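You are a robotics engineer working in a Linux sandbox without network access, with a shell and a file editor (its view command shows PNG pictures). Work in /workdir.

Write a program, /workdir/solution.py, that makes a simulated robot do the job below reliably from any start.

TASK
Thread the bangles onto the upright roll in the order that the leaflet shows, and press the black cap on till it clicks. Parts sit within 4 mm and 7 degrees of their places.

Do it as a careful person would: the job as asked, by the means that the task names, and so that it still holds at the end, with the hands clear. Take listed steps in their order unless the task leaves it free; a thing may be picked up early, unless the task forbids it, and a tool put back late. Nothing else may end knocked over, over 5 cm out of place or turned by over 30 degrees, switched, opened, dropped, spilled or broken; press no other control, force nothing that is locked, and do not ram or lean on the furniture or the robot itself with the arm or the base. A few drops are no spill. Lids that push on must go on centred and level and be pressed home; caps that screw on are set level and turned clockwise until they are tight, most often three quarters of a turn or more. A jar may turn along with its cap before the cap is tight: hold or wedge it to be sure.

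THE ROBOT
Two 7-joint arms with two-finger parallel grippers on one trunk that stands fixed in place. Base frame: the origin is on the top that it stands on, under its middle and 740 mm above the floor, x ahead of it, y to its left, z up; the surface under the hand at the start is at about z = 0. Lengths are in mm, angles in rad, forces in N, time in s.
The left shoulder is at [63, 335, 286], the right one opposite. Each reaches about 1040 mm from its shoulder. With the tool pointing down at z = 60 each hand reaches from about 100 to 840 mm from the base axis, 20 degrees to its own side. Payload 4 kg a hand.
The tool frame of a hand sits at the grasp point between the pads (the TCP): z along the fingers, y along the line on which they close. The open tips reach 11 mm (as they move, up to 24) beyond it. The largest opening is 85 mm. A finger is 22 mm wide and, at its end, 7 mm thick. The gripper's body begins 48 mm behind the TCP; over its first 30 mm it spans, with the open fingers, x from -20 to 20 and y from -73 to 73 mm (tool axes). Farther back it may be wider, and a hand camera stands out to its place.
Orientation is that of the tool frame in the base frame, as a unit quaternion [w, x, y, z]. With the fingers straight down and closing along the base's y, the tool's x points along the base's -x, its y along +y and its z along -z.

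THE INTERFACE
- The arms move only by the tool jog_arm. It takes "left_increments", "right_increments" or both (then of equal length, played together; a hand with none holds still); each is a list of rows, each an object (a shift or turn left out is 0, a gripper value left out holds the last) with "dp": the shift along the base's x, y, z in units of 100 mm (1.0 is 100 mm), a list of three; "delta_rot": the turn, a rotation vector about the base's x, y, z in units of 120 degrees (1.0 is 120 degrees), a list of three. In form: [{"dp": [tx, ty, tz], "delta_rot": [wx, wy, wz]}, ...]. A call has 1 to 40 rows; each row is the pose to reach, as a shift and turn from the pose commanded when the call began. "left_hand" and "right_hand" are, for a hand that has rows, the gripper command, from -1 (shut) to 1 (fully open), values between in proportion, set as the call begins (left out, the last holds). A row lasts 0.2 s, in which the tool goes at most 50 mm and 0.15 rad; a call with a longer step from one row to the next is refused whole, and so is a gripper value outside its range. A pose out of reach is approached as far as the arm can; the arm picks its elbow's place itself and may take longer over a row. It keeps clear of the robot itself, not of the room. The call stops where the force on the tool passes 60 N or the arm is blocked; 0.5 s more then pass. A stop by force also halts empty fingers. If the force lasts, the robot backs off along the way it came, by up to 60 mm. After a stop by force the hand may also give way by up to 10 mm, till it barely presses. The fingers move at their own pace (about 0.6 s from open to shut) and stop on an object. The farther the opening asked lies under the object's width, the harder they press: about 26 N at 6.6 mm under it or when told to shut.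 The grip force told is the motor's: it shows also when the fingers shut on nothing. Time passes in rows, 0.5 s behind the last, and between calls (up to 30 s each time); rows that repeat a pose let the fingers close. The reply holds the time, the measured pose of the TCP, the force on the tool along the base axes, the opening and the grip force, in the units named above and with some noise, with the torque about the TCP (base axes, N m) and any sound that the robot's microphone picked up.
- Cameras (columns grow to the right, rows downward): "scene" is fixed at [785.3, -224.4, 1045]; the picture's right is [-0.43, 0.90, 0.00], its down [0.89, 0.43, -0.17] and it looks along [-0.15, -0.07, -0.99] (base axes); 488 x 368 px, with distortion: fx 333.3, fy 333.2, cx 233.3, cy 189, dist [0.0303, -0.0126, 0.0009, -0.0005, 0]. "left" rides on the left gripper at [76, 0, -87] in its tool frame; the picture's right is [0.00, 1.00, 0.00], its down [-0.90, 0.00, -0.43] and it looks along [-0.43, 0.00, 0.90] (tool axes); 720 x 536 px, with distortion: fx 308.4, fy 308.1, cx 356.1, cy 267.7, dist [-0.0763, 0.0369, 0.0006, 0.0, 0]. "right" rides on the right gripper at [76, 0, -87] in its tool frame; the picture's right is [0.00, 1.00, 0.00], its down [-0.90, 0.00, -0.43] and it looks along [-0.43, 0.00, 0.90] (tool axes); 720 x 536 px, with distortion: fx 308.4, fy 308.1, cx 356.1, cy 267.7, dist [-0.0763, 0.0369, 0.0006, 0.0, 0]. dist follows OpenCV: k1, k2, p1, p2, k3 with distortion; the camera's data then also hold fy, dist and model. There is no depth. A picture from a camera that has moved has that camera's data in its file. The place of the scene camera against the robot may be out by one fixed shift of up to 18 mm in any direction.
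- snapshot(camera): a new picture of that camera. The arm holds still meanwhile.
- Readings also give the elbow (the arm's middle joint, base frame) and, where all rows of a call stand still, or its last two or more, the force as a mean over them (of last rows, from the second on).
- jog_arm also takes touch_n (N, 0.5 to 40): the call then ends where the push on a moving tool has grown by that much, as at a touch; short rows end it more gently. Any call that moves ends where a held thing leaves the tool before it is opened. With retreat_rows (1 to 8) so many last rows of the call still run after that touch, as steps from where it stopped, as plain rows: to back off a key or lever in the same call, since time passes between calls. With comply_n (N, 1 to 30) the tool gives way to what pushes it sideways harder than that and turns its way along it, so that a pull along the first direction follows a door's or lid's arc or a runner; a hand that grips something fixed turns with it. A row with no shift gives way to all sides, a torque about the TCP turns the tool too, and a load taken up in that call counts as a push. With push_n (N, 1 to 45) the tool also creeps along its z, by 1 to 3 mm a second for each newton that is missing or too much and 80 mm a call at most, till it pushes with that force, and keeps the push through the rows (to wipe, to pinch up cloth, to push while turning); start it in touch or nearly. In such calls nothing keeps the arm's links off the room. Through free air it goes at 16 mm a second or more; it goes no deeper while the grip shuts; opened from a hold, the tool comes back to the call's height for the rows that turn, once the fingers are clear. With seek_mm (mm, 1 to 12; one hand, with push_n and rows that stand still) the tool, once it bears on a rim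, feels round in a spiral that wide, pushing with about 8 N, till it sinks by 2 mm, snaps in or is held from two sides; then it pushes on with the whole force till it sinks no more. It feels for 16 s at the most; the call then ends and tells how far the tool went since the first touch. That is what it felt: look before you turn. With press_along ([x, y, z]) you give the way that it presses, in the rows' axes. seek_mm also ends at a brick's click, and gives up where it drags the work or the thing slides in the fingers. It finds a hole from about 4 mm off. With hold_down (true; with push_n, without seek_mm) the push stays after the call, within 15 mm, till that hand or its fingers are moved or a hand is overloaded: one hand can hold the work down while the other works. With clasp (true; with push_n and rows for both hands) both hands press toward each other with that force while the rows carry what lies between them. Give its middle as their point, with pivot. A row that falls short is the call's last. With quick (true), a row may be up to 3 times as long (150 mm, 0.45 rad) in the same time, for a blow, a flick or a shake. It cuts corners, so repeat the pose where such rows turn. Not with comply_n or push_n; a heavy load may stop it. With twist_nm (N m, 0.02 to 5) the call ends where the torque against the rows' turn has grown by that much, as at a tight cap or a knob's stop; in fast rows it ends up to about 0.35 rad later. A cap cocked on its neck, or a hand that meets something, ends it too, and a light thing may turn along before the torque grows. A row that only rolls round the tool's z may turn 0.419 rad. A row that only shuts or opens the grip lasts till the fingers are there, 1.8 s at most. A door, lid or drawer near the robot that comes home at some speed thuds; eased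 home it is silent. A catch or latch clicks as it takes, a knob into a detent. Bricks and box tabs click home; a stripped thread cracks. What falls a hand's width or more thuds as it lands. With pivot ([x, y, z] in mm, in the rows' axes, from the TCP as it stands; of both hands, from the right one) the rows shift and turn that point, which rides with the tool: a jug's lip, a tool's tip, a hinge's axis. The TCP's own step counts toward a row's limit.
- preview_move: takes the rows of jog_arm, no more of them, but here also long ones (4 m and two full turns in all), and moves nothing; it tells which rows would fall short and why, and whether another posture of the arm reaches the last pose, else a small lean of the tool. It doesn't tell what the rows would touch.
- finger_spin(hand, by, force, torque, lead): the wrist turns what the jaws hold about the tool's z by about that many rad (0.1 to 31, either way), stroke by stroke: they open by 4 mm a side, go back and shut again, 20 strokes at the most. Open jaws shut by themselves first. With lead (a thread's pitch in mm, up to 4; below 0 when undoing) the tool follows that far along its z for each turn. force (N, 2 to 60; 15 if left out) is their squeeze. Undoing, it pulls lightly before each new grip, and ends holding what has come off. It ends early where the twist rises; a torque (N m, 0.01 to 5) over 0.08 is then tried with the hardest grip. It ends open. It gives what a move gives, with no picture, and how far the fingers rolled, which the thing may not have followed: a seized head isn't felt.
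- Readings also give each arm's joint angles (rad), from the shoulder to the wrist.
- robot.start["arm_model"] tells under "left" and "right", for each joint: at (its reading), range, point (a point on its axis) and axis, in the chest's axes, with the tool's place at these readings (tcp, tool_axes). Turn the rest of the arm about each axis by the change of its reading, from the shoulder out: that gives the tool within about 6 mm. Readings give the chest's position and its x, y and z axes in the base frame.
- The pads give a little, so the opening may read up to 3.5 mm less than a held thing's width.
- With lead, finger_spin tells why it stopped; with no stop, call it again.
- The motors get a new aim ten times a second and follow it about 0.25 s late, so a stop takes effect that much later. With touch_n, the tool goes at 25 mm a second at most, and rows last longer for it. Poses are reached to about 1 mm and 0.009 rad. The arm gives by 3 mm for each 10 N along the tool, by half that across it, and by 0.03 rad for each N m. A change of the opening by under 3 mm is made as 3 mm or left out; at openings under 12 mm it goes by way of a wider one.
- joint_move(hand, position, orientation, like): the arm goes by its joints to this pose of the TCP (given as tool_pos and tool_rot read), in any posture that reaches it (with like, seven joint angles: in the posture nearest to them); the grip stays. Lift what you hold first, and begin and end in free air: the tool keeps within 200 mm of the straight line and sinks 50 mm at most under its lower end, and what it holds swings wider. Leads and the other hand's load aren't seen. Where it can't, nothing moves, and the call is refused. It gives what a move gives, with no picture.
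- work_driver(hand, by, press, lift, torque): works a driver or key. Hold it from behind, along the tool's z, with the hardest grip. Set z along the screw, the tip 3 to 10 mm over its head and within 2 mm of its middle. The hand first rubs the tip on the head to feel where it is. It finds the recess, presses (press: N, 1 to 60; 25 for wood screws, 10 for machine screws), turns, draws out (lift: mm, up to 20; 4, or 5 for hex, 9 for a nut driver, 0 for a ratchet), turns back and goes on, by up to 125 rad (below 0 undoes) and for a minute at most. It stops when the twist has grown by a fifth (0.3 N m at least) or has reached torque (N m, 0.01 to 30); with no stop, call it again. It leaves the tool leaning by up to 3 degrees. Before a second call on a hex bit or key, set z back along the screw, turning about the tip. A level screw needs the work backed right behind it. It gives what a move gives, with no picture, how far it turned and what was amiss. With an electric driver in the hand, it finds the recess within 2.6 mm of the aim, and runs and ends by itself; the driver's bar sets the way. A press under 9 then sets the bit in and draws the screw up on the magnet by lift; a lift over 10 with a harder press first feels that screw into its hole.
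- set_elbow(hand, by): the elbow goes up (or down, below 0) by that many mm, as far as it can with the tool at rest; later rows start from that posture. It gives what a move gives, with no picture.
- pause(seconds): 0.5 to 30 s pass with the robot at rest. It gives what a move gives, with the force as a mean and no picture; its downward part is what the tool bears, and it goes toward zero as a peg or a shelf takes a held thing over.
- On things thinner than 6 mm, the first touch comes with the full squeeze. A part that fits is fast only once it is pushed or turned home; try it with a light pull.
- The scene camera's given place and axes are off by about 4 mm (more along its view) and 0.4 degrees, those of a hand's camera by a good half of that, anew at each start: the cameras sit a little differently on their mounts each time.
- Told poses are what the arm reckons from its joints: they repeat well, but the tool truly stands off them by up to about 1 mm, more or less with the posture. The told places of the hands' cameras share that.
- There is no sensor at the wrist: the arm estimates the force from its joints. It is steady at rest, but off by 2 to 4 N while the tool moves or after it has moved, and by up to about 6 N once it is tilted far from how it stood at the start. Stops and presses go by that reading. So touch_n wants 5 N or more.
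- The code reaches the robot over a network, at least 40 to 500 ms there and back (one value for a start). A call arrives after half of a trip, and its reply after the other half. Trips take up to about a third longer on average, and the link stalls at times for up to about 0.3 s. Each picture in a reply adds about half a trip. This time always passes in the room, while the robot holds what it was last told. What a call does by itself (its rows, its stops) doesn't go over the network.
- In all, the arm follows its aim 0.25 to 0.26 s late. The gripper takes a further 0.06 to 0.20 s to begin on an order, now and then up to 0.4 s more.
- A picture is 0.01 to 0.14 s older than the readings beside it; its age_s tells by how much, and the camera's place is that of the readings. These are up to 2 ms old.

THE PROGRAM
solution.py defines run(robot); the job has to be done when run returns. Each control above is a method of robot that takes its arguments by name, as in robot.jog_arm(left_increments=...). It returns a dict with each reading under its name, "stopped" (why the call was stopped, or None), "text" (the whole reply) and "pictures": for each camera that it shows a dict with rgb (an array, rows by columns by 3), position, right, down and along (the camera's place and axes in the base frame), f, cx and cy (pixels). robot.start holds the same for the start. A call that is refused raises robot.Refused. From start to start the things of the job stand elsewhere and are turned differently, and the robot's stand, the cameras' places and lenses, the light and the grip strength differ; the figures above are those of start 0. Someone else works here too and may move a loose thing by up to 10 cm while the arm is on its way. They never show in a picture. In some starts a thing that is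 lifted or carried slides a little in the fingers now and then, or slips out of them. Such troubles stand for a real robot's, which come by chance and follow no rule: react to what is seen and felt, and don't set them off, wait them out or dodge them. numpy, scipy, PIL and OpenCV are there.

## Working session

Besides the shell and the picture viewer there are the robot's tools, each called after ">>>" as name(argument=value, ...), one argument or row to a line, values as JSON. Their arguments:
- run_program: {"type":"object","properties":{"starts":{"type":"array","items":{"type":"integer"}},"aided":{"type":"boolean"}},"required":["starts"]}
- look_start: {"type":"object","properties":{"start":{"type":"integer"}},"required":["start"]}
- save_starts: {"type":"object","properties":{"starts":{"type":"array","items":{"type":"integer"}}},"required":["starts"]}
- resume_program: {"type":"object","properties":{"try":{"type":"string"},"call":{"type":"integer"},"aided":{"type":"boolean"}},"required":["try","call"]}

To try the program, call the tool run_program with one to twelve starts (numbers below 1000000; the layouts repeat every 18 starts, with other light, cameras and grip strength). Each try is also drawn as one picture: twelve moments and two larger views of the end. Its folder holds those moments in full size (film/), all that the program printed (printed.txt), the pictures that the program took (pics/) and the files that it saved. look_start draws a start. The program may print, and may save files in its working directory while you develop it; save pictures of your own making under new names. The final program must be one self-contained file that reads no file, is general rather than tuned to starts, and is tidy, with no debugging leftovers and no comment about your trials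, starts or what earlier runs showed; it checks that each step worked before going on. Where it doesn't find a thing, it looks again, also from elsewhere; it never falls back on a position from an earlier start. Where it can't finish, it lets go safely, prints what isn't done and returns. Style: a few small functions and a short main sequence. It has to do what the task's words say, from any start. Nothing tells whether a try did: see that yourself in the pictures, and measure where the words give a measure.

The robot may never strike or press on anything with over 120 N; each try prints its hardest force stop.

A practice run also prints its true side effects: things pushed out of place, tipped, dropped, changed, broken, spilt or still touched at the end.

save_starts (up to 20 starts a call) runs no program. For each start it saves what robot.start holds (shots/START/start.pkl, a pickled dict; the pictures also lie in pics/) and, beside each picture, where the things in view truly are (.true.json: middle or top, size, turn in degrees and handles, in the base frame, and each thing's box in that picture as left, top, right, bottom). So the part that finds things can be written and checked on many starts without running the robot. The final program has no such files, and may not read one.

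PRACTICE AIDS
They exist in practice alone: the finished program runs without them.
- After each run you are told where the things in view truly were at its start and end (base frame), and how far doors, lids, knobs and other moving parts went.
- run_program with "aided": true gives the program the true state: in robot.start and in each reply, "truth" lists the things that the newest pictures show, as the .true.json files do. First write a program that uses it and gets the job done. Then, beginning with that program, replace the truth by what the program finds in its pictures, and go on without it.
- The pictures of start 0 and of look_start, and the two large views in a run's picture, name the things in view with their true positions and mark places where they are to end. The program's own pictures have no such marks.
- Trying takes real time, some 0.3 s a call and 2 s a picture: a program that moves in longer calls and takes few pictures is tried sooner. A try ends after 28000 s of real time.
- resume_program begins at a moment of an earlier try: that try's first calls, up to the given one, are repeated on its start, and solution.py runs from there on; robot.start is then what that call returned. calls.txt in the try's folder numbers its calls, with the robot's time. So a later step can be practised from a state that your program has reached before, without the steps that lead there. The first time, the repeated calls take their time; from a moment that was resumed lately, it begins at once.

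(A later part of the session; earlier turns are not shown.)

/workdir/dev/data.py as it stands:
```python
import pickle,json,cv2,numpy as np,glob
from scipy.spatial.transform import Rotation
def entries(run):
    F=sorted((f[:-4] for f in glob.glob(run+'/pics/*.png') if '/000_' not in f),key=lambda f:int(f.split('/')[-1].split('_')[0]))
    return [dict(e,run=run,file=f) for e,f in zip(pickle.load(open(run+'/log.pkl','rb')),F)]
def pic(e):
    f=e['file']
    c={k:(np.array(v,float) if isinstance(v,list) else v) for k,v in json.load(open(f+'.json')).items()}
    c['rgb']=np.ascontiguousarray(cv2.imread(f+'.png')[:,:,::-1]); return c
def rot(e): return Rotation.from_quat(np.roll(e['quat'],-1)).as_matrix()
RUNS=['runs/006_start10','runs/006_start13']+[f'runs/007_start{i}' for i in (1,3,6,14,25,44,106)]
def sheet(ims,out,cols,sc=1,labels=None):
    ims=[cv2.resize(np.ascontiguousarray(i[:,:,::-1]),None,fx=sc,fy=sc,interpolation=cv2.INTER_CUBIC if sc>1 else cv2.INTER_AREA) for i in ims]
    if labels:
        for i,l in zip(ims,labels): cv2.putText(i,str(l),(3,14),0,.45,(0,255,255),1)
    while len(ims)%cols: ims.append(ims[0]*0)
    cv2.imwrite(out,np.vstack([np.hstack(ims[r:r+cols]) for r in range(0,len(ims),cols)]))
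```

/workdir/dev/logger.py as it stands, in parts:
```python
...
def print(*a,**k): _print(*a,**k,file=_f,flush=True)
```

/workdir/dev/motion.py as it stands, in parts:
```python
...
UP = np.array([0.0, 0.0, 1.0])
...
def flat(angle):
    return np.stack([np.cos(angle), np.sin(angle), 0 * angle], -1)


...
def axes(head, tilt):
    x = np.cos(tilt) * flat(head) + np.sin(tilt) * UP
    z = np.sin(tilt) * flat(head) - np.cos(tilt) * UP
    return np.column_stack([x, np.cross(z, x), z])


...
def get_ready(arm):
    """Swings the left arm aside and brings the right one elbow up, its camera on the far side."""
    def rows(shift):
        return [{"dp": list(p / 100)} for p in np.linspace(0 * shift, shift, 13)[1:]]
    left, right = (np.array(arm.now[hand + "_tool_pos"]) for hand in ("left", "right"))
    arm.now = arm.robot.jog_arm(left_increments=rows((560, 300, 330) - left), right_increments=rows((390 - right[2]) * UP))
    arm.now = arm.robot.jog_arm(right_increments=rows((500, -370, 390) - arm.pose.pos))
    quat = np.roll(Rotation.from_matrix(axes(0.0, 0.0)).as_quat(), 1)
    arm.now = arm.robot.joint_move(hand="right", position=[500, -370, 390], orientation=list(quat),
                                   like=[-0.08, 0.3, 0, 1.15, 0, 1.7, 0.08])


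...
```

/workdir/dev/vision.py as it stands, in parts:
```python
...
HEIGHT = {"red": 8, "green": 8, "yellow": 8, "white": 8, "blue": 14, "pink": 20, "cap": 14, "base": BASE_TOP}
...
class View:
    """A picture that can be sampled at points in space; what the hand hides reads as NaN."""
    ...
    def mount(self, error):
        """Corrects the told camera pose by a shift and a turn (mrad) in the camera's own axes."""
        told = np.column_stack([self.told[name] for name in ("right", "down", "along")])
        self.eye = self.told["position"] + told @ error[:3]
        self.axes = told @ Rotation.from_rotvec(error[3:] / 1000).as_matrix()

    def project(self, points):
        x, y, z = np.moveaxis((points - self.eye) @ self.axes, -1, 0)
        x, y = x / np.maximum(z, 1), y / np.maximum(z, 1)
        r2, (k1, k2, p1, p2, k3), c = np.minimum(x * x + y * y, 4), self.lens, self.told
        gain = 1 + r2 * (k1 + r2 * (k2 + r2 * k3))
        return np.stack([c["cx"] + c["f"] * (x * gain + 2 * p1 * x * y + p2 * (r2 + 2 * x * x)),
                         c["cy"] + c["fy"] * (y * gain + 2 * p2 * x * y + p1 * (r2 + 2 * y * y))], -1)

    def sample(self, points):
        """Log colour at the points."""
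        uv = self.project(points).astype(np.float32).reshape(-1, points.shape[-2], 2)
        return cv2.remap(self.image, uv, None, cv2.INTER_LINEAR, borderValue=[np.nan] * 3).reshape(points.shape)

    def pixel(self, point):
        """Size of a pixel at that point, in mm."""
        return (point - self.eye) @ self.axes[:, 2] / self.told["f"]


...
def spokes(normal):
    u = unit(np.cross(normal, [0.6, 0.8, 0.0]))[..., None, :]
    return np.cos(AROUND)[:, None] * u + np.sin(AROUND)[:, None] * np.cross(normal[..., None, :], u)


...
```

View /workdir/v/a1.png

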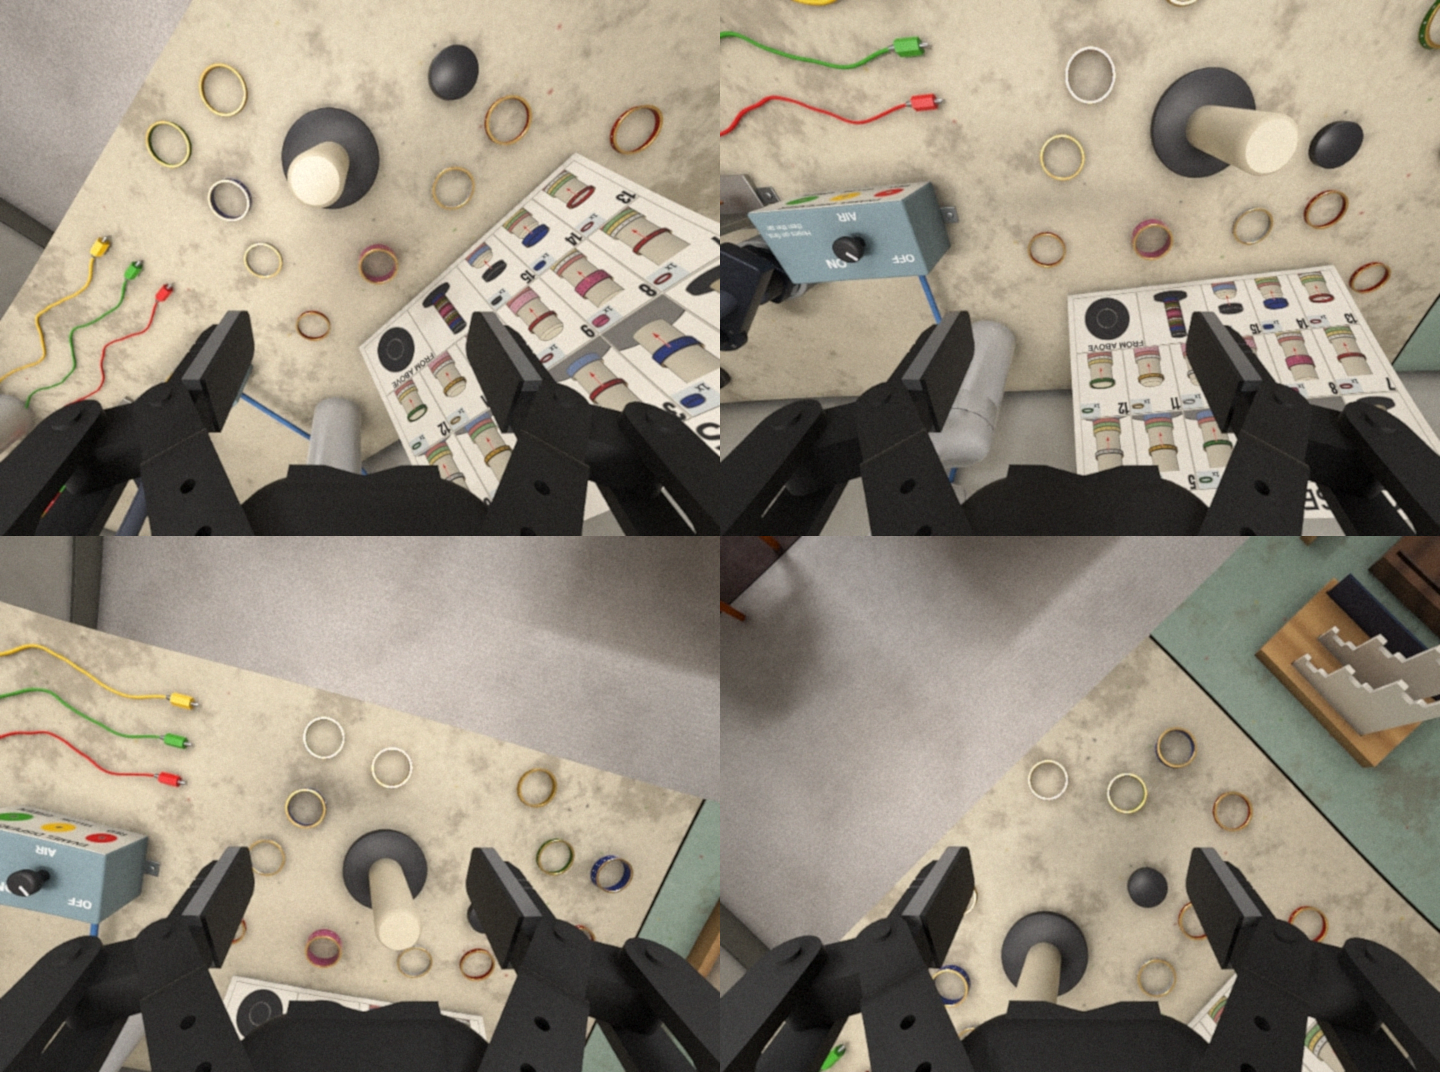

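View /workdir/v/a2.png

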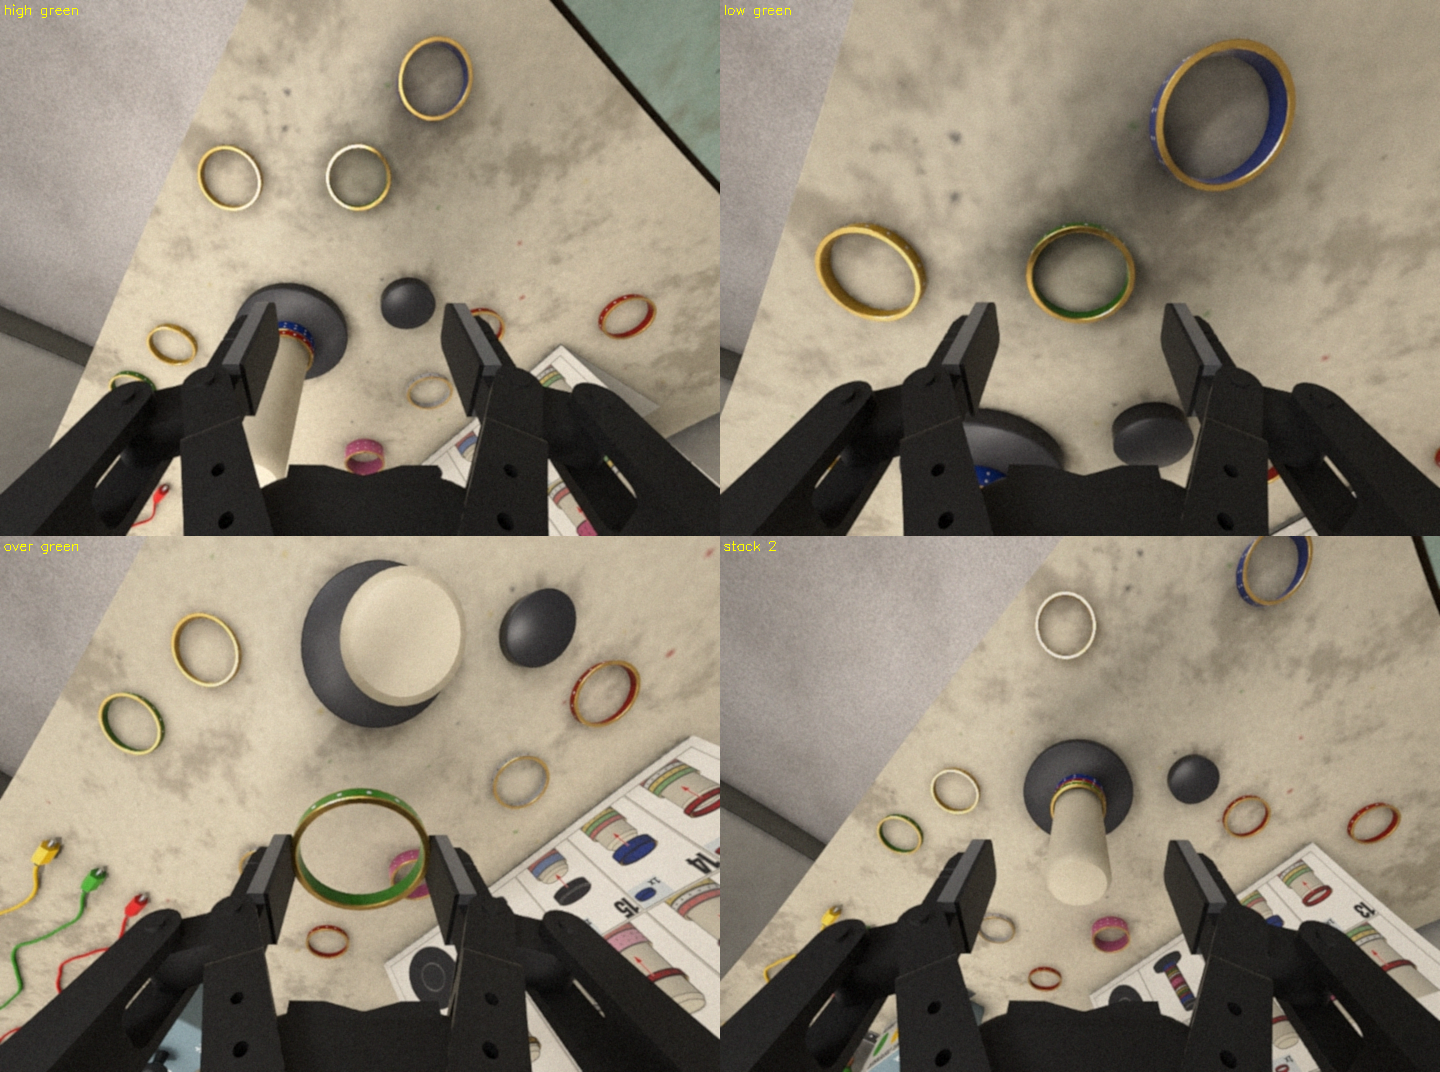

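```bash
cd /workdir; cat > /tmp/a.py <<'E'
import sys;sys.path.insert(0,'dev')
from data import *
ims=[];lab=[]
for r,cols in ((RUNS[0],('blue','white','yellow','cap')),(RUNS[4],('pink','white','red','cap')),(RUNS[7],('green','white','yellow','blue'))):
    E=entries(r)
    for c in cols:
        e=[e for e in E if e['tag']=='over '+c][0]
        ims.append(pic(e)['rgb'][150:410,250:470]);lab.append(c)
sheet(ims,'v/a1.png',4,1.9,lab)
E
python3 /tmp/a.py
```

```text
Traceback (most recent call last):
  File "/tmp/a.py", line 7, in <module>
    e=[e for e in E if e['tag']=='over '+c][0]
      ~~~~~~~~~~~~~~~~~~~~~~~~~~~~~~~~~~~~~^^^
IndexError: list index out of range
```

View /workdir/v/a1.png

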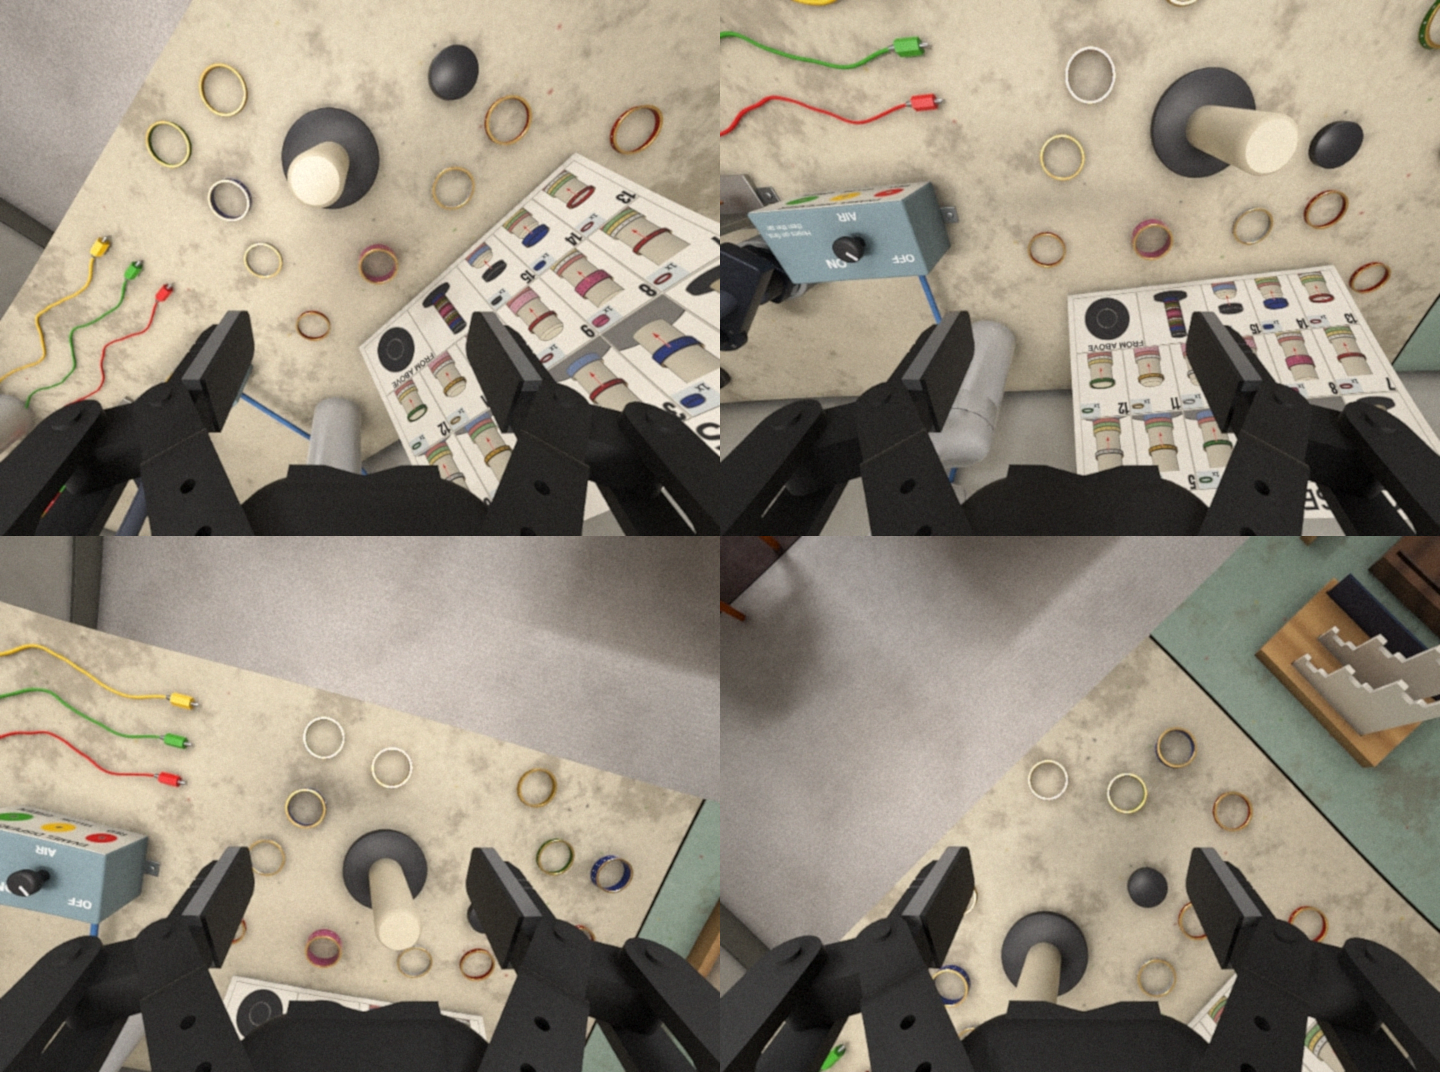

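```bash
cd /workdir; cat > /tmp/a.py <<'E'
import sys;sys.path.insert(0,'dev')
from data import *
ims=[];lab=[]
for r in RUNS: print(r,sum(e['tag'].startswith('over ') for e in entries(r)))
for r,cols in ((RUNS[0],('blue','white','yellow','cap')),(RUNS[3],('pink','white','red','cap')),(RUNS[7],('green','white','yellow','blue'))):
    E=entries(r)
    for c in cols:
        e=[e for e in E if e['tag']=='over '+c]
        if not e: continue
        ims.append(pic(e[0])['rgb'][190:420,260:460]);lab.append(c)
sheet(ims,'v/a3.png',4,1.9,lab)
E
python3 /tmp/a.py
```

```text
runs/006_start10 14
runs/006_start13 14
runs/007_start1 14
runs/007_start3 15
runs/007_start6 14
runs/007_start14 15
runs/007_start25 15
runs/007_start44 14
runs/007_start106 14
```

View /workdir/v/a3.png

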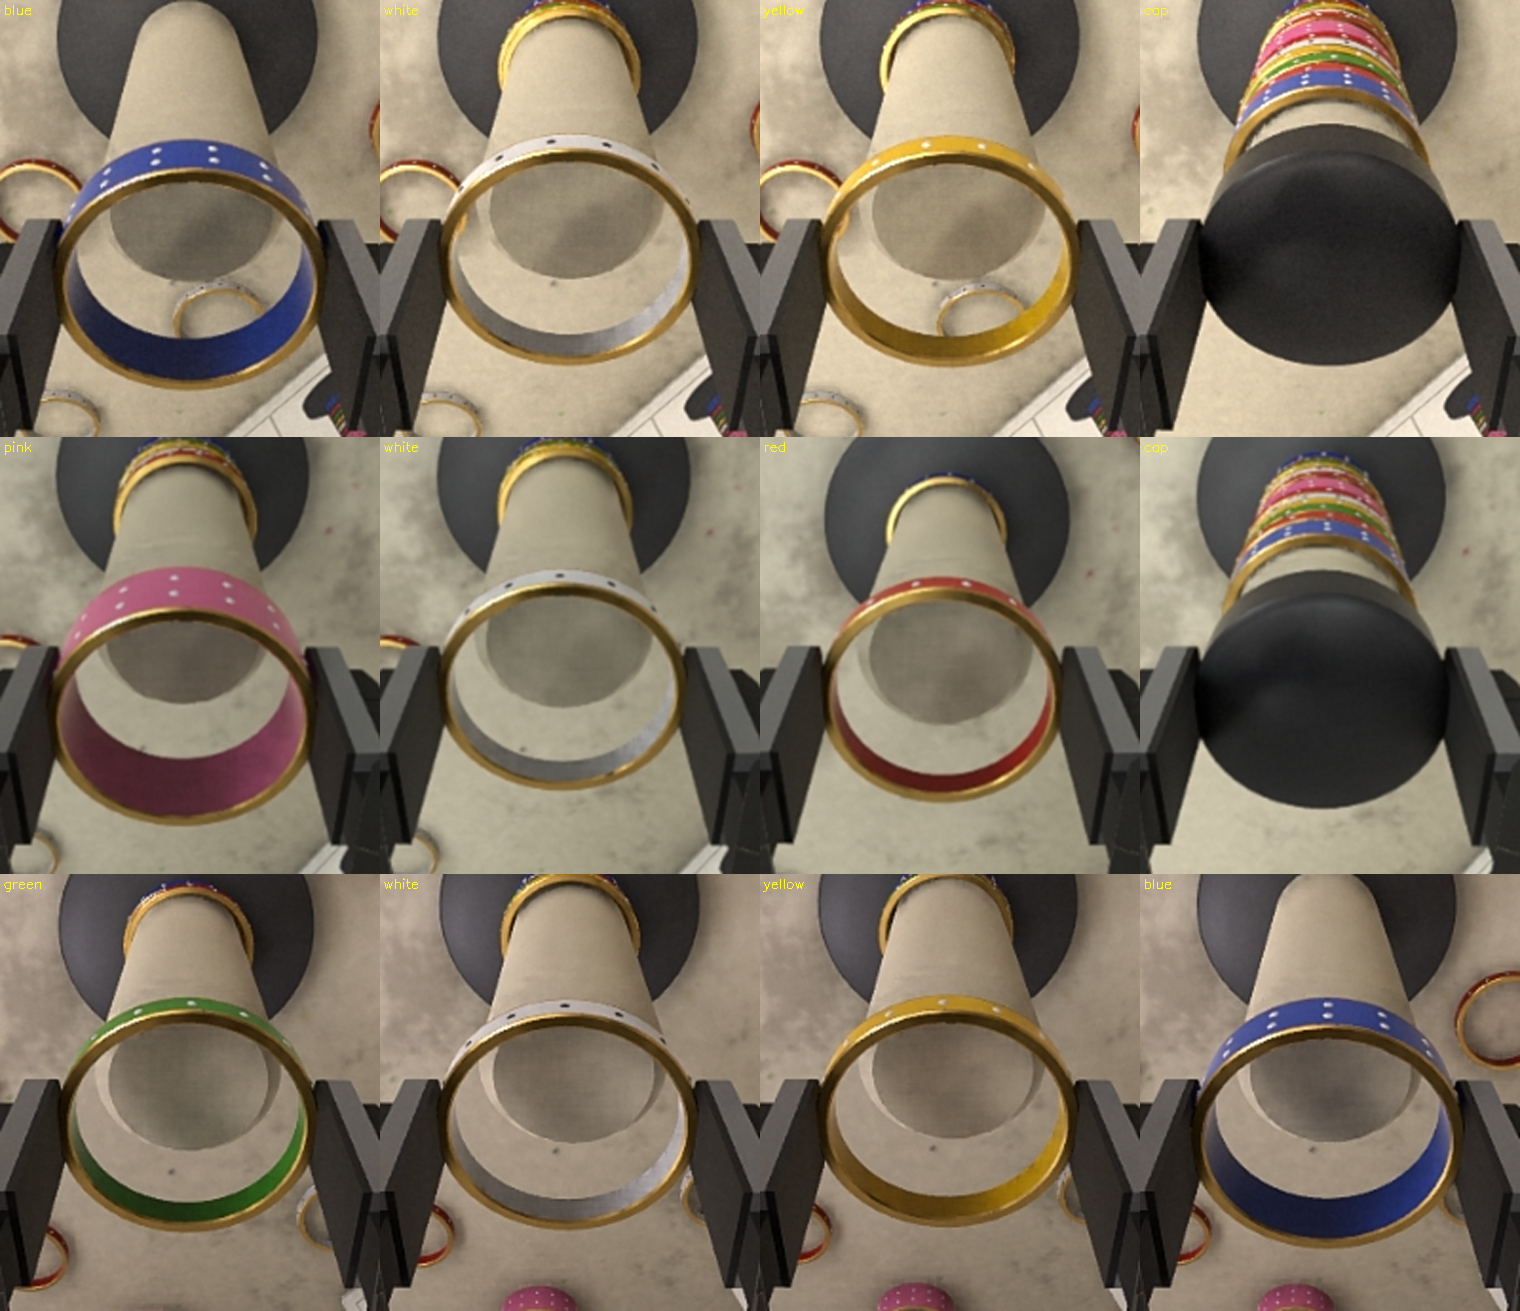

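```bash
cd /workdir; cat > dev/t_geo.py <<'E'
import sys;sys.path.insert(0,'dev')
from data import *
exec(open('dev/motion.py').read()+open('dev/vision.py').read())
from scipy.special import ndtr
np.set_printoptions(precision=2,suppress=True,linewidth=200)
def kind(t):
    return 'base' if t['name']=='bangle roll' else 'cap' if 'cap' in t['name'] else t['name'].split()[-2]
def rays(v):
    c=v.told;K=np.array([[c['f'],0,c['cx']],[0,c['fy'],c['cy']],[0,0,1]])
    vv,u=np.indices(v.image.shape[:2]); p=cv2.undistortPoints(np.stack([u,vv],-1).reshape(-1,1,2).astype(float),K,np.array(c['dist'])).reshape(*u.shape,2)
    return np.dstack([p,np.ones(u.shape)])
for run in RUNS[:6]:
    obs=[];R=None
    for e in entries(run):
        if e['cam']!='right' or e['tag'].split()[0] not in('high','low','survey'): continue
        v=View(pic(e),e['width'])
        if R is None: R=rays(v)
        for t in e['truth']:
            if not('bangle' in t['name']) or kind(t)=='base' or t['centre'][2]>12: continue
            k=kind(t); h=HEIGHT[k]
            top=np.array([*t['centre'][:2],h])
            if not np.isfinite(v.sample(top+38*spokes(UP))).all() or v.pixel(top)>1.3: continue
            if v.pixel(top)>.65 and np.random.rand()<.75: continue
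            uv=v.project(np.vstack([top+40*spokes(UP),top-h*UP+40*spokes(UP)])); a=np.maximum(uv.min(0).astype(int),0); b=uv.max(0).astype(int)
            r=R[a[1]:b[1],a[0]:b[0]].reshape(-1,3); col=v.told['rgb'][a[1]:b[1],a[0]:b[0]].reshape(-1,3).astype(float); ok=np.isfinite(v.image[a[1]:b[1],a[0]:b[0],0]).ravel()
            d=r@v.axes.T; rad=[np.linalg.norm((v.eye+d*((z-v.eye[2])/d[:,2:]))[:,:2]-top[:2],axis=1) for z in (h,0)]
            ok&=(np.maximum(*rad)>17)&(np.minimum(*rad)<35)
            w=View.__new__(View); w.told={a:b for a,b in v.told.items() if a!='rgb'}; w.lens=v.lens
            st=max(1,ok.sum()//1500)
            obs.append((w,r[ok][::st],col[ok][::st],top,h,v.pixel(top),k))
    def one(o,x,blur,off=0):
        w,r,col,top,h,px,k=o; w.mount(x[:6]); d=r@w.axes.T; bore,rim,bulge,dz=x[6:10]
        P=[(w.eye+d*((z-w.eye[2])/d[:,2:]))[:,:2]-top[:2]-off for z in (h,h/2,dz)]
        rt,rm,rb=[np.linalg.norm(p,axis=1) for p in P]; S=lambda q:ndtr(q/(blur*px))
        hole=S(bore-np.maximum(rt,rb)); inside=S(bore-rt); face=S(rim-rt); body=S(np.maximum.reduce([rim-rt,bulge-rm,rim-rb]))
        L=np.stack([hole,inside-hole,face-inside,body-face,1-body],1); th=np.arctan2(P[0][:,1],P[0][:,0])
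        B=np.stack([np.ones_like(th)]+[f(n*th) for n in (1,2) for f in (np.sin,np.cos)],1)
        A=(L[:,:,None]*B[:,None]).reshape(len(th),-1)
        c=np.linalg.solve(A.T@A+.1*np.eye(25),A.T@col); return ((A@c-col)/col.std(0).mean()).ravel()
    x=np.r_[np.zeros(6),24,26.7,27.5,0.]
    t0=time.time()
    for blur in (3,1.2):
        x[:6]=least_squares(lambda y:np.concatenate([one(o,np.r_[y,x[6:]],blur) for o in obs]),x[:6]+1e-2,diff_step=None,max_nfev=8).x
    offs=[least_squares(lambda y:one(o,x,1.2,y),[.01,.01],max_nfev=8).x for o in obs]
    s=least_squares(lambda y:np.concatenate([one(o,np.r_[x[:6],y[:4]],y[4],f) for o,f in zip(obs,offs)]),np.r_[x[6:],1.2],max_nfev=8)
    print(run,len(obs),x[:6],'bore rim bulge dz blur',s.x,'off rms',np.std(offs,0),'max',np.abs(offs).max(),round(time.time()-t0),flush=True)
E
python3 dev/t_geo.py
```

```text
runs/006_start10 23 [-1.24  1.25  0.28  4.32 -0.7  -1.39] bore rim bulge dz blur [24.58 26.51 28.25  0.6   1.65] off rms [0.52 0.56] max 1.286561099740909 6
runs/006_start13 24 [-0.95  0.63  0.16  5.53  5.36  1.47] bore rim bulge dz blur [24.41 26.44 28.6   0.43  1.35] off rms [0.44 0.52] max 1.184940438672069 6
runs/007_start1 29 [-0.29  0.61 -0.09 -4.11 -4.71 -5.02] bore rim bulge dz blur [24.1  26.35 27.88 -0.22  1.06] off rms [0.4  0.44] max 1.144935784144494 8
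runs/007_start3 24 [ 0.39  2.86 -1.27  8.7   1.47 -2.27] bore rim bulge dz blur [24.22 26.67 28.47  0.99  0.94] off rms [0.37 0.39] max 1.2783814826152202 6
runs/007_start6 28 [ 1.49  0.57  0.45  1.94 -3.69  4.71] bore rim bulge dz blur [24.21 26.43 27.97 -0.55  1.23] off rms [0.47 0.45] max 1.510618565851892 7
runs/007_start14 22 [ 0.71  0.97  0.12 -3.4   1.84  1.84] bore rim bulge dz blur [24.15 26.65 27.69  0.34  0.99] off rms [0.46 0.45] max 1.000908022160653 6
```

```bash
cd /workdir
cat > /tmp/a.py <<'E'
import sys;sys.path.insert(0,'dev')
from data import *
E=entries(RUNS[3]);L=[e for e in E if e['tag']=='leaflet']
E2=entries(RUNS[7]);L2=[e for e in E2 if e['tag']=='leaflet']
sheet([pic(e)['rgb'] for e in L+L2[:1]],'v/a1.png',2,1)
E
python3 /tmp/a.py
```

```text
(no output)
```

View /workdir/v/a1.png

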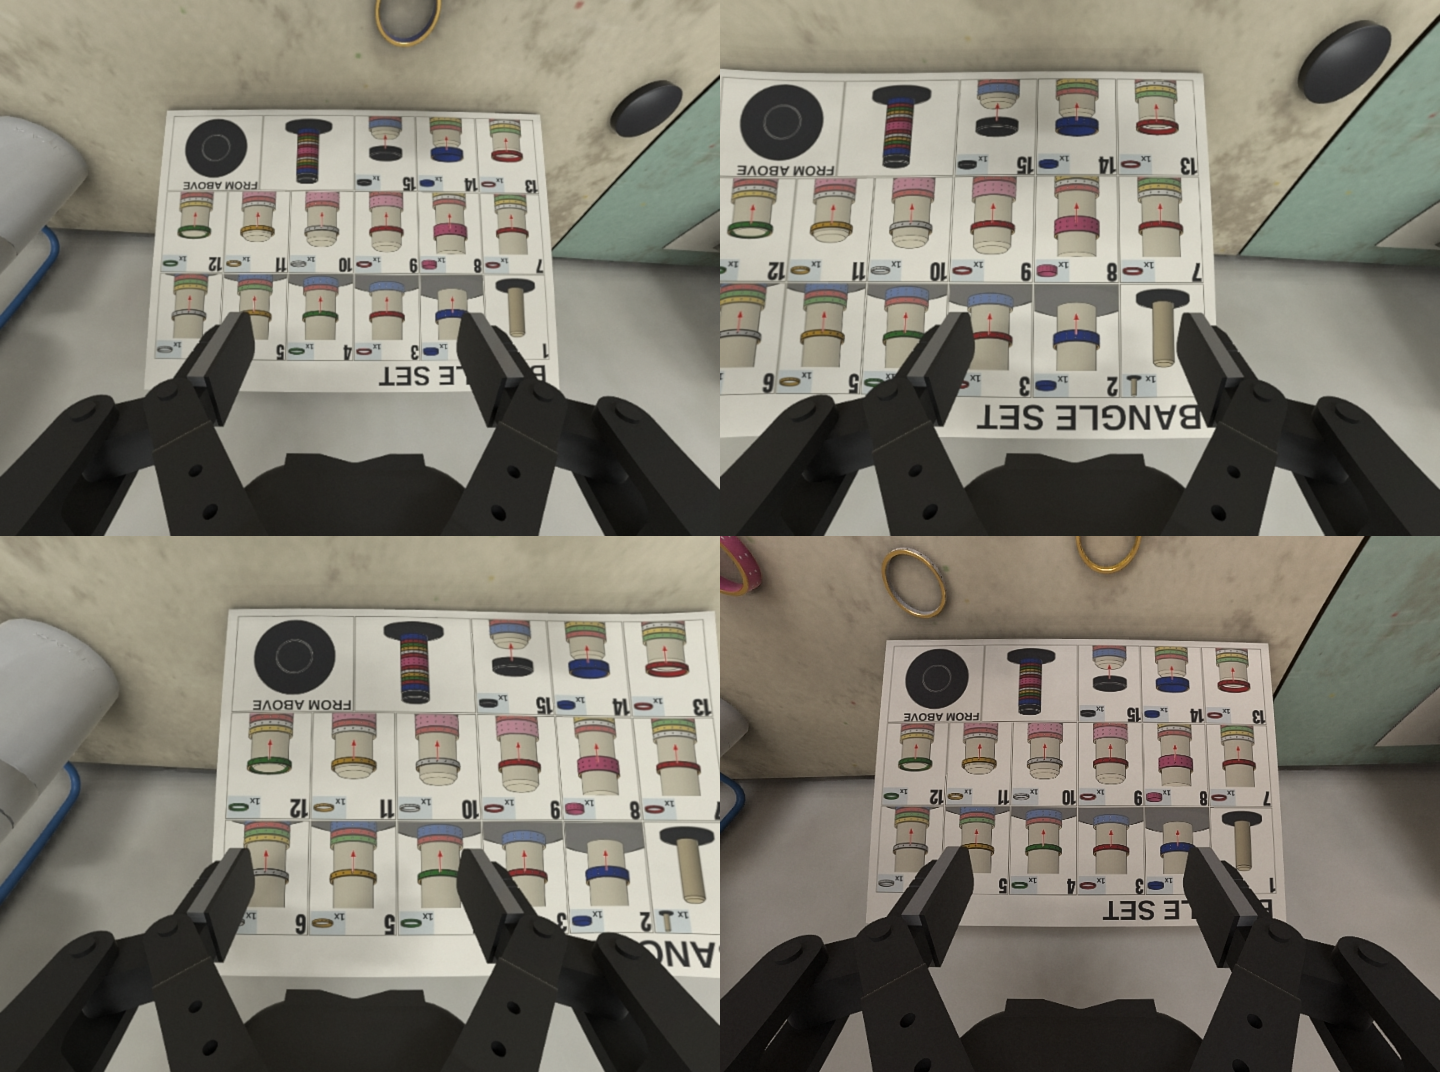

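```bash
cd /workdir; cp dev/vision.py dev/vision_old.py; sed -i 's/^from scipy.spatial.transform import Rotation/from scipy.spatial.transform import Rotation\nfrom scipy.special import ndtr/' dev/motion.py
cat > dev/vision.py <<'E'


# ---------------------------------------------------------------- seeing

Shape = namedtuple("Shape", "bore face girth height")    # radii of hole, top face and widest place
THIN, WIDE, WIDEST = (Shape(24.2, 26.5, 27.8, height) for height in (8, 14, 20))
CAP, BASE = Shape(0, 26.5, 27.5, 12), Shape(0, 61, 62, 20)
SHAPES = {"red": THIN, "green": THIN, "yellow": THIN, "white": THIN, "blue": WIDE, "pink": WIDEST, "cap": CAP}
SHAFT, ROLL_TOP = 23.0, 161.0
AROUND = np.linspace(0, 2 * np.pi, 48, endpoint=False)

Fit = namedtuple("Fit", "top normal score")              # middle of the top face, its axis, 0 to 1


class View:
    """A picture that can be sampled at points in space; what the hand hides reads as NaN."""

    def __init__(self, picture, width):
        self.told, self.image = picture, cv2.GaussianBlur(picture["rgb"].astype(np.float32), (0, 0), 0.6)
        v, u = np.indices(self.image.shape[:2])
        x, y = (u - picture["cx"]) / picture["f"], (v - picture["cy"]) / picture["f"]
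        self.image[(y > 0.1) & (abs(x) > 0.0039 * width) | (y > 0.56)] = np.nan
        self.mount(np.zeros(6))

    def mount(self, error):
        """Corrects the told camera pose by a shift and a turn (mrad) in the camera's own axes."""
        told = np.column_stack([self.told[name] for name in ("right", "down", "along")])
        self.eye = self.told["position"] + told @ error[:3]
        self.axes = told @ Rotation.from_rotvec(error[3:] / 1000).as_matrix()

    def project(self, points):
        x, y, z = np.moveaxis(((points - self.eye) @ self.axes).astype(points.dtype), -1, 0)
        x, y = x / np.maximum(z, 1), y / np.maximum(z, 1)
        r2, (k1, k2, p1, p2, k3), c = np.minimum(x * x + y * y, 4), self.told["dist"], self.told
        gain = 1 + r2 * (k1 + r2 * (k2 + r2 * k3))
        return np.stack([c["cx"] + c["f"] * (x * gain + 2 * p1 * x * y + p2 * (r2 + 2 * x * x)),
                         c["cy"] + c["fy"] * (y * gain + 2 * p2 * x * y + p1 * (r2 + 2 * y * y))], -1)

    def sample(self, points, image=None):
        uv = self.project(points).astype(np.float32).reshape(-1, points.shape[-2], 2)
        colours = cv2.remap(self.image if image is None else image, uv, None, cv2.INTER_LINEAR, borderValue=[np.nan] * 3)
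        return colours.reshape(*points.shape[:-1], -1)

    def pixel(self, point):
        """Size of a pixel at that point, in mm."""
        return (point - self.eye) @ self.axes[:, 2] / self.told["f"]


def unit(v):
    return v / np.linalg.norm(v, axis=-1, keepdims=True)


def face_axes(normal):
    u = unit(np.cross(normal, [0.6, 0.8, 0.0]))
    return np.stack([u, np.cross(normal, u)], -2)


def outline(view, shape, top, normal):
    """Points round a part's outline in the plane of its top, in 16 sectors, and the share that
    hole, inner wall, top face, outer wall and surroundings have in the picture at each."""
    plane, out, eye = face_axes(normal), flat(AROUND)[:, None, :2], view.eye - top
    sunk = shape.height / (max(eye @ normal, 20) + shape.height)
    foot = sunk * (plane @ eye)
    scale = 1 / np.linalg.norm(view.project(top + (shape.face + 1) * out @ plane) - view.project(top + shape.face * out @ plane), axis=-1)
    scale = np.minimum(scale, 4)
    wall, margin = out @ foot - sunk * shape.face, 1.5 + 2.5 * scale
    inner, outer = (shape.bore + np.minimum(wall, 0) if shape.bore else shape.face - 2) - margin, shape.girth + np.maximum(wall, 0) + margin
    points = (inner + (outer - inner) * np.linspace(0, 1, 20))[..., None] * out

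    def within(radius, depth):
        return ndtr((radius * (1 - sunk * depth) - np.linalg.norm(points - depth * foot, axis=-1)) / (1.25 * scale))
    mouth, face = within(shape.bore, 0), within(shape.face, 0)
    hole, body = np.minimum(mouth, within(shape.bore, 1)), np.max([face, within(shape.girth, 0.5), within(shape.face, 1)], 0)
    return points.reshape(16, -1, 2), np.stack([hole, mouth - hole, face - mouth, body - face, 1 - body], -1).reshape(16, -1, 5)


def explained(view, shape, tops, normals):
    """For poses near the first one: the share of the contrast round the outline that the part accounts for."""
    points, shares = outline(view, shape, tops[0], normals[0])
    seen = view.sample(tops[:, None, None] + points @ face_axes(normals)[:, None])
    mean = seen.mean(2, keepdims=True)
    seen = seen - mean
    solver = np.linalg.inv(np.linalg.cholesky(shares.swapaxes(1, 2) @ shares + 0.05 * np.eye(5))) @ shares.swapaxes(1, 2)
    gain = np.square(solver @ seen).sum((2, 3)) / (np.square(seen).sum((2, 3)) + points.shape[1] * np.square(0.03 * mean + 1).sum((2, 3)))
    return np.nansum(gain, 1) / np.maximum(np.isfinite(gain).sum(1), 10)


def search(score, spread, crowd, rounds=8):
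    """Maximises score(candidates) round zero by drawing ever tighter crowds round the best."""
    rng, best, cover = np.random.default_rng(0), np.zeros(len(spread)), np.diag(np.square(spread, dtype=float))
    for k in range(rounds):
        tried = np.vstack([best, rng.multivariate_normal(best, cover, crowd * (3 if k == 0 else 1))])
        marks = score(tried)
        elite = tried[np.argsort(-marks)[:max(5, crowd // 10)]]
        best, cover = elite[0], 0.15 * cover + (elite - elite[0]).T @ (elite - elite[0]) / len(elite)
    return best, marks.max()


def fit(views, shape, top, spread, lean=(0, 0), normal=UP, frame=np.eye(3)):
    """The best fitting pose of a part; spread and lean limit the search along the frame's axes."""
    def poses(p):
        return top + p[:, :3] @ frame.T, unit(normal + p[:, 3:] @ frame[:, :2].T)
    free = np.r_[spread, lean]
    best, mark = search(lambda p: np.mean([explained(view, shape, *poses(p)) for view in views], 0), free, 6 * np.count_nonzero(free) ** 2)
    return Fit(*(x[0] for x in poses(best[None])), mark)


def colours(view, shape, top, normal):
    """Colours of hole, walls and top face, and how many pixels' worth of wall they rest on."""
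    points, shares = outline(view, shape, top, normal)
    seen = view.sample(top + points @ face_axes(normal))
    shown = np.isfinite(seen[..., 0])
    shares = shares[shown] @ np.eye(4)[[0, 1, 2, 1, 3]]
    gram = shares.T @ shares + 0.05 * np.eye(4)
    return np.linalg.solve(gram, shares.T @ seen[shown]), 1 / np.linalg.inv(gram)[1, 1]
E
cat > dev/load.py <<'E'
import sys;sys.path.insert(0,'dev')
from data import *
exec(open('dev/motion.py').read()+open('dev/vision.py').read())
np.set_printoptions(precision=2,suppress=True,linewidth=200)
def kind(t):
    return 'base' if t['name']=='bangle roll' else 'cap' if 'cap' in t['name'] else t['name'].split()[-2]
def things(e): return [t for t in e['truth'] if 'bangle' in t['name'] or 'cap' in t['name']]
def shape_of(k): return BASE if k=='base' else SHAPES[k]
def ring(top,r): return top+r*flat(AROUND)
import os
ERR=pickle.load(open('dev/err.pkl','rb')) if os.path.exists('dev/err.pkl') else {}
def view(e,cal=True):
    v=View(pic(e),e['width'])
    if cal and e['run'] in ERR: v.mount(ERR[e['run']])
    return v
E
cat > dev/t_fit.py <<'E'
exec(open('dev/load.py').read())
np.random.seed(0); ALL=[]
for run in RUNS:
    obs=[];t0=time.time()
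    for e in entries(run):
        if e['cam']!='right' or e['tag'].split()[0] not in('survey','high','low'): continue
        v=view(e,False)
        for t in things(e):
            k=kind(t); s=shape_of(k)
            if k!='base' and t['centre'][2]>12: continue
            top=np.array([*t['centre'][:2],s.height])
            if not np.isfinite(v.sample(ring(top,s.girth+4))).all() or v.pixel(top)>1.7: continue
            if e['tag'].split()[0]=='high' and k!='base' and np.random.rand()<.7: continue
            f=fit([v],s,top,(2.5,2.5,0))
            w=View.__new__(View); w.told={a:b for a,b in v.told.items() if a!='rgb'}
            obs.append((e['tag'].split()[0],k,top,v.project(f.top),w,f.score,v.pixel(top),*colours(v,s,f.top,f.normal)))
    def res(x,obs):
        r=[]
        for o in obs: o[4].mount(x); r.append((o[4].project(o[2])-o[3])*o[6])
        return np.array(r)
    s=least_squares(lambda x:res(x,[o for o in obs if o[1] not in('cap','base')]).ravel(),np.zeros(6),loss='soft_l1',f_scale=.5); r=np.linalg.norm(res(s.x,obs),axis=1)
    print(run,len(obs),'err',s.x,round(time.time()-t0),'s'); ERR[run]=s.x
    ALL+=[(o[0],o[1],q,o[5],o[6],o[7],o[8]) for o,q in zip(obs,r)]
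pickle.dump(ERR,open('dev/err.pkl','wb'));pickle.dump(ALL,open('/tmp/all.pkl','wb'))
for key in (0,1):
    for k in sorted({o[key] for o in ALL}):
        a=np.array([o[2:4] for o in ALL if o[key]==k]); print(k,len(a),'err',np.percentile(a[:,0],[50,90,99]),'score',np.percentile(a[:,1],[1,10,50]))
E
python3 dev/t_fit.py
```

```text
runs/006_start10 86 err [-2.48 -0.81 -1.02 -1.11  0.86 -2.45] 4 s
runs/006_start13 65 err [ 0.32 -0.99 -1.57  0.18  1.11  0.69] 3 s
runs/007_start1 75 err [-1.61  2.1  -0.47 -2.66 -0.35 -2.19] 3 s
runs/007_start3 71 err [ 0.63  1.08 -7.47  0.6  -0.77 -3.09] 3 s
runs/007_start6 78 err [ 0.49  0.81 -0.71 -1.94 -0.97  1.13] 3 s
runs/007_start14 70 err [-0.55  1.99 -0.56 -4.66  3.83  0.32] 3 s
runs/007_start25 84 err [-0.27  3.74 -1.43  0.17 -1.88  0.98] 3 s
runs/007_start44 81 err [-1.23  1.29 -1.45 -6.73  2.63 -2.71] 4 s
runs/007_start106 79 err [-0.02 -0.83  3.45 -2.11  2.05  4.07] 3 s
high 107 err [1.48 4.43 6.85] score [0.69 0.72 0.84]
low 152 err [1.21 3.21 6.62] score [0.65 0.74 0.8 ]
survey 430 err [1.4  3.29 7.78] score [0.68 0.74 0.83]
base 60 err [2.1  4.46 5.83] score [0.69 0.71 0.76]
blue 93 err [1.21 2.33 8.9 ] score [0.51 0.8  0.85]
cap 44 err [1.4  2.93 3.84] score [0.63 0.69 0.86]
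green 88 err [1.33 2.55 6.9 ] score [0.73 0.75 0.82]
pink 45 err [0.95 1.81 2.75] score [0.8  0.83 0.88]
red 178 err [1.26 2.42 6.87] score [0.7  0.76 0.82]
white 95 err [2.04 6.98 9.39] score [0.68 0.71 0.77]
yellow 86 err [1.4  3.8  6.73] score [0.74 0.77 0.82]
```

```bash
cd /workdir; cat > /tmp/a.py <<'E'
exec(open('dev/load.py').read())
run=RUNS[4]; ERR[run]=np.array([1.49,0.57,0.45,1.94,-3.69,4.71])
ims=[];lab=[]
for e in [e for e in entries(run) if e['tag'] in('low white','low red','high yellow','survey')][:9]:
    v=view(e)
    for t in things(e):
        k=kind(t); s=shape_of(k)
        if k not in('white','red','base') or (k!='base' and t['centre'][2]>12): continue
        top=np.array([*t['centre'][:2],s.height])
        if not np.isfinite(v.sample(ring(top,s.girth+4))).all() or v.pixel(top)>1.4 or np.random.rand()<.4: continue
        g=np.stack(np.meshgrid(np.linspace(-8,8,33),np.linspace(-8,8,33),[0]),-1).reshape(-1,3)
        sc=explained(v,s,np.vstack([top,top+g]),np.tile(UP,(len(g)+1,1)))[1:].reshape(33,33)
        im=cv2.applyColorMap(np.clip(255-(sc.max()-sc)*1000,0,255).astype(np.uint8),cv2.COLORMAP_JET)[:,:,::-1]
        G=np.stack(np.meshgrid(np.linspace(-1.5,1.5,132)*s.girth,np.linspace(-1.5,1.5,132)*s.girth,[0]),-1)[:,:,0]
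        ims.append(np.hstack([np.nan_to_num(v.sample(top+G)).astype(np.uint8),cv2.resize(np.ascontiguousarray(im),(132,132),interpolation=0)]));lab.append(f'{k} {v.pixel(top):.1f} {sc.max():.2f}')
sheet(ims[:20],'v/a1.png',5,1,lab)
E
python3 /tmp/a.py
```

```text
(no output)
```

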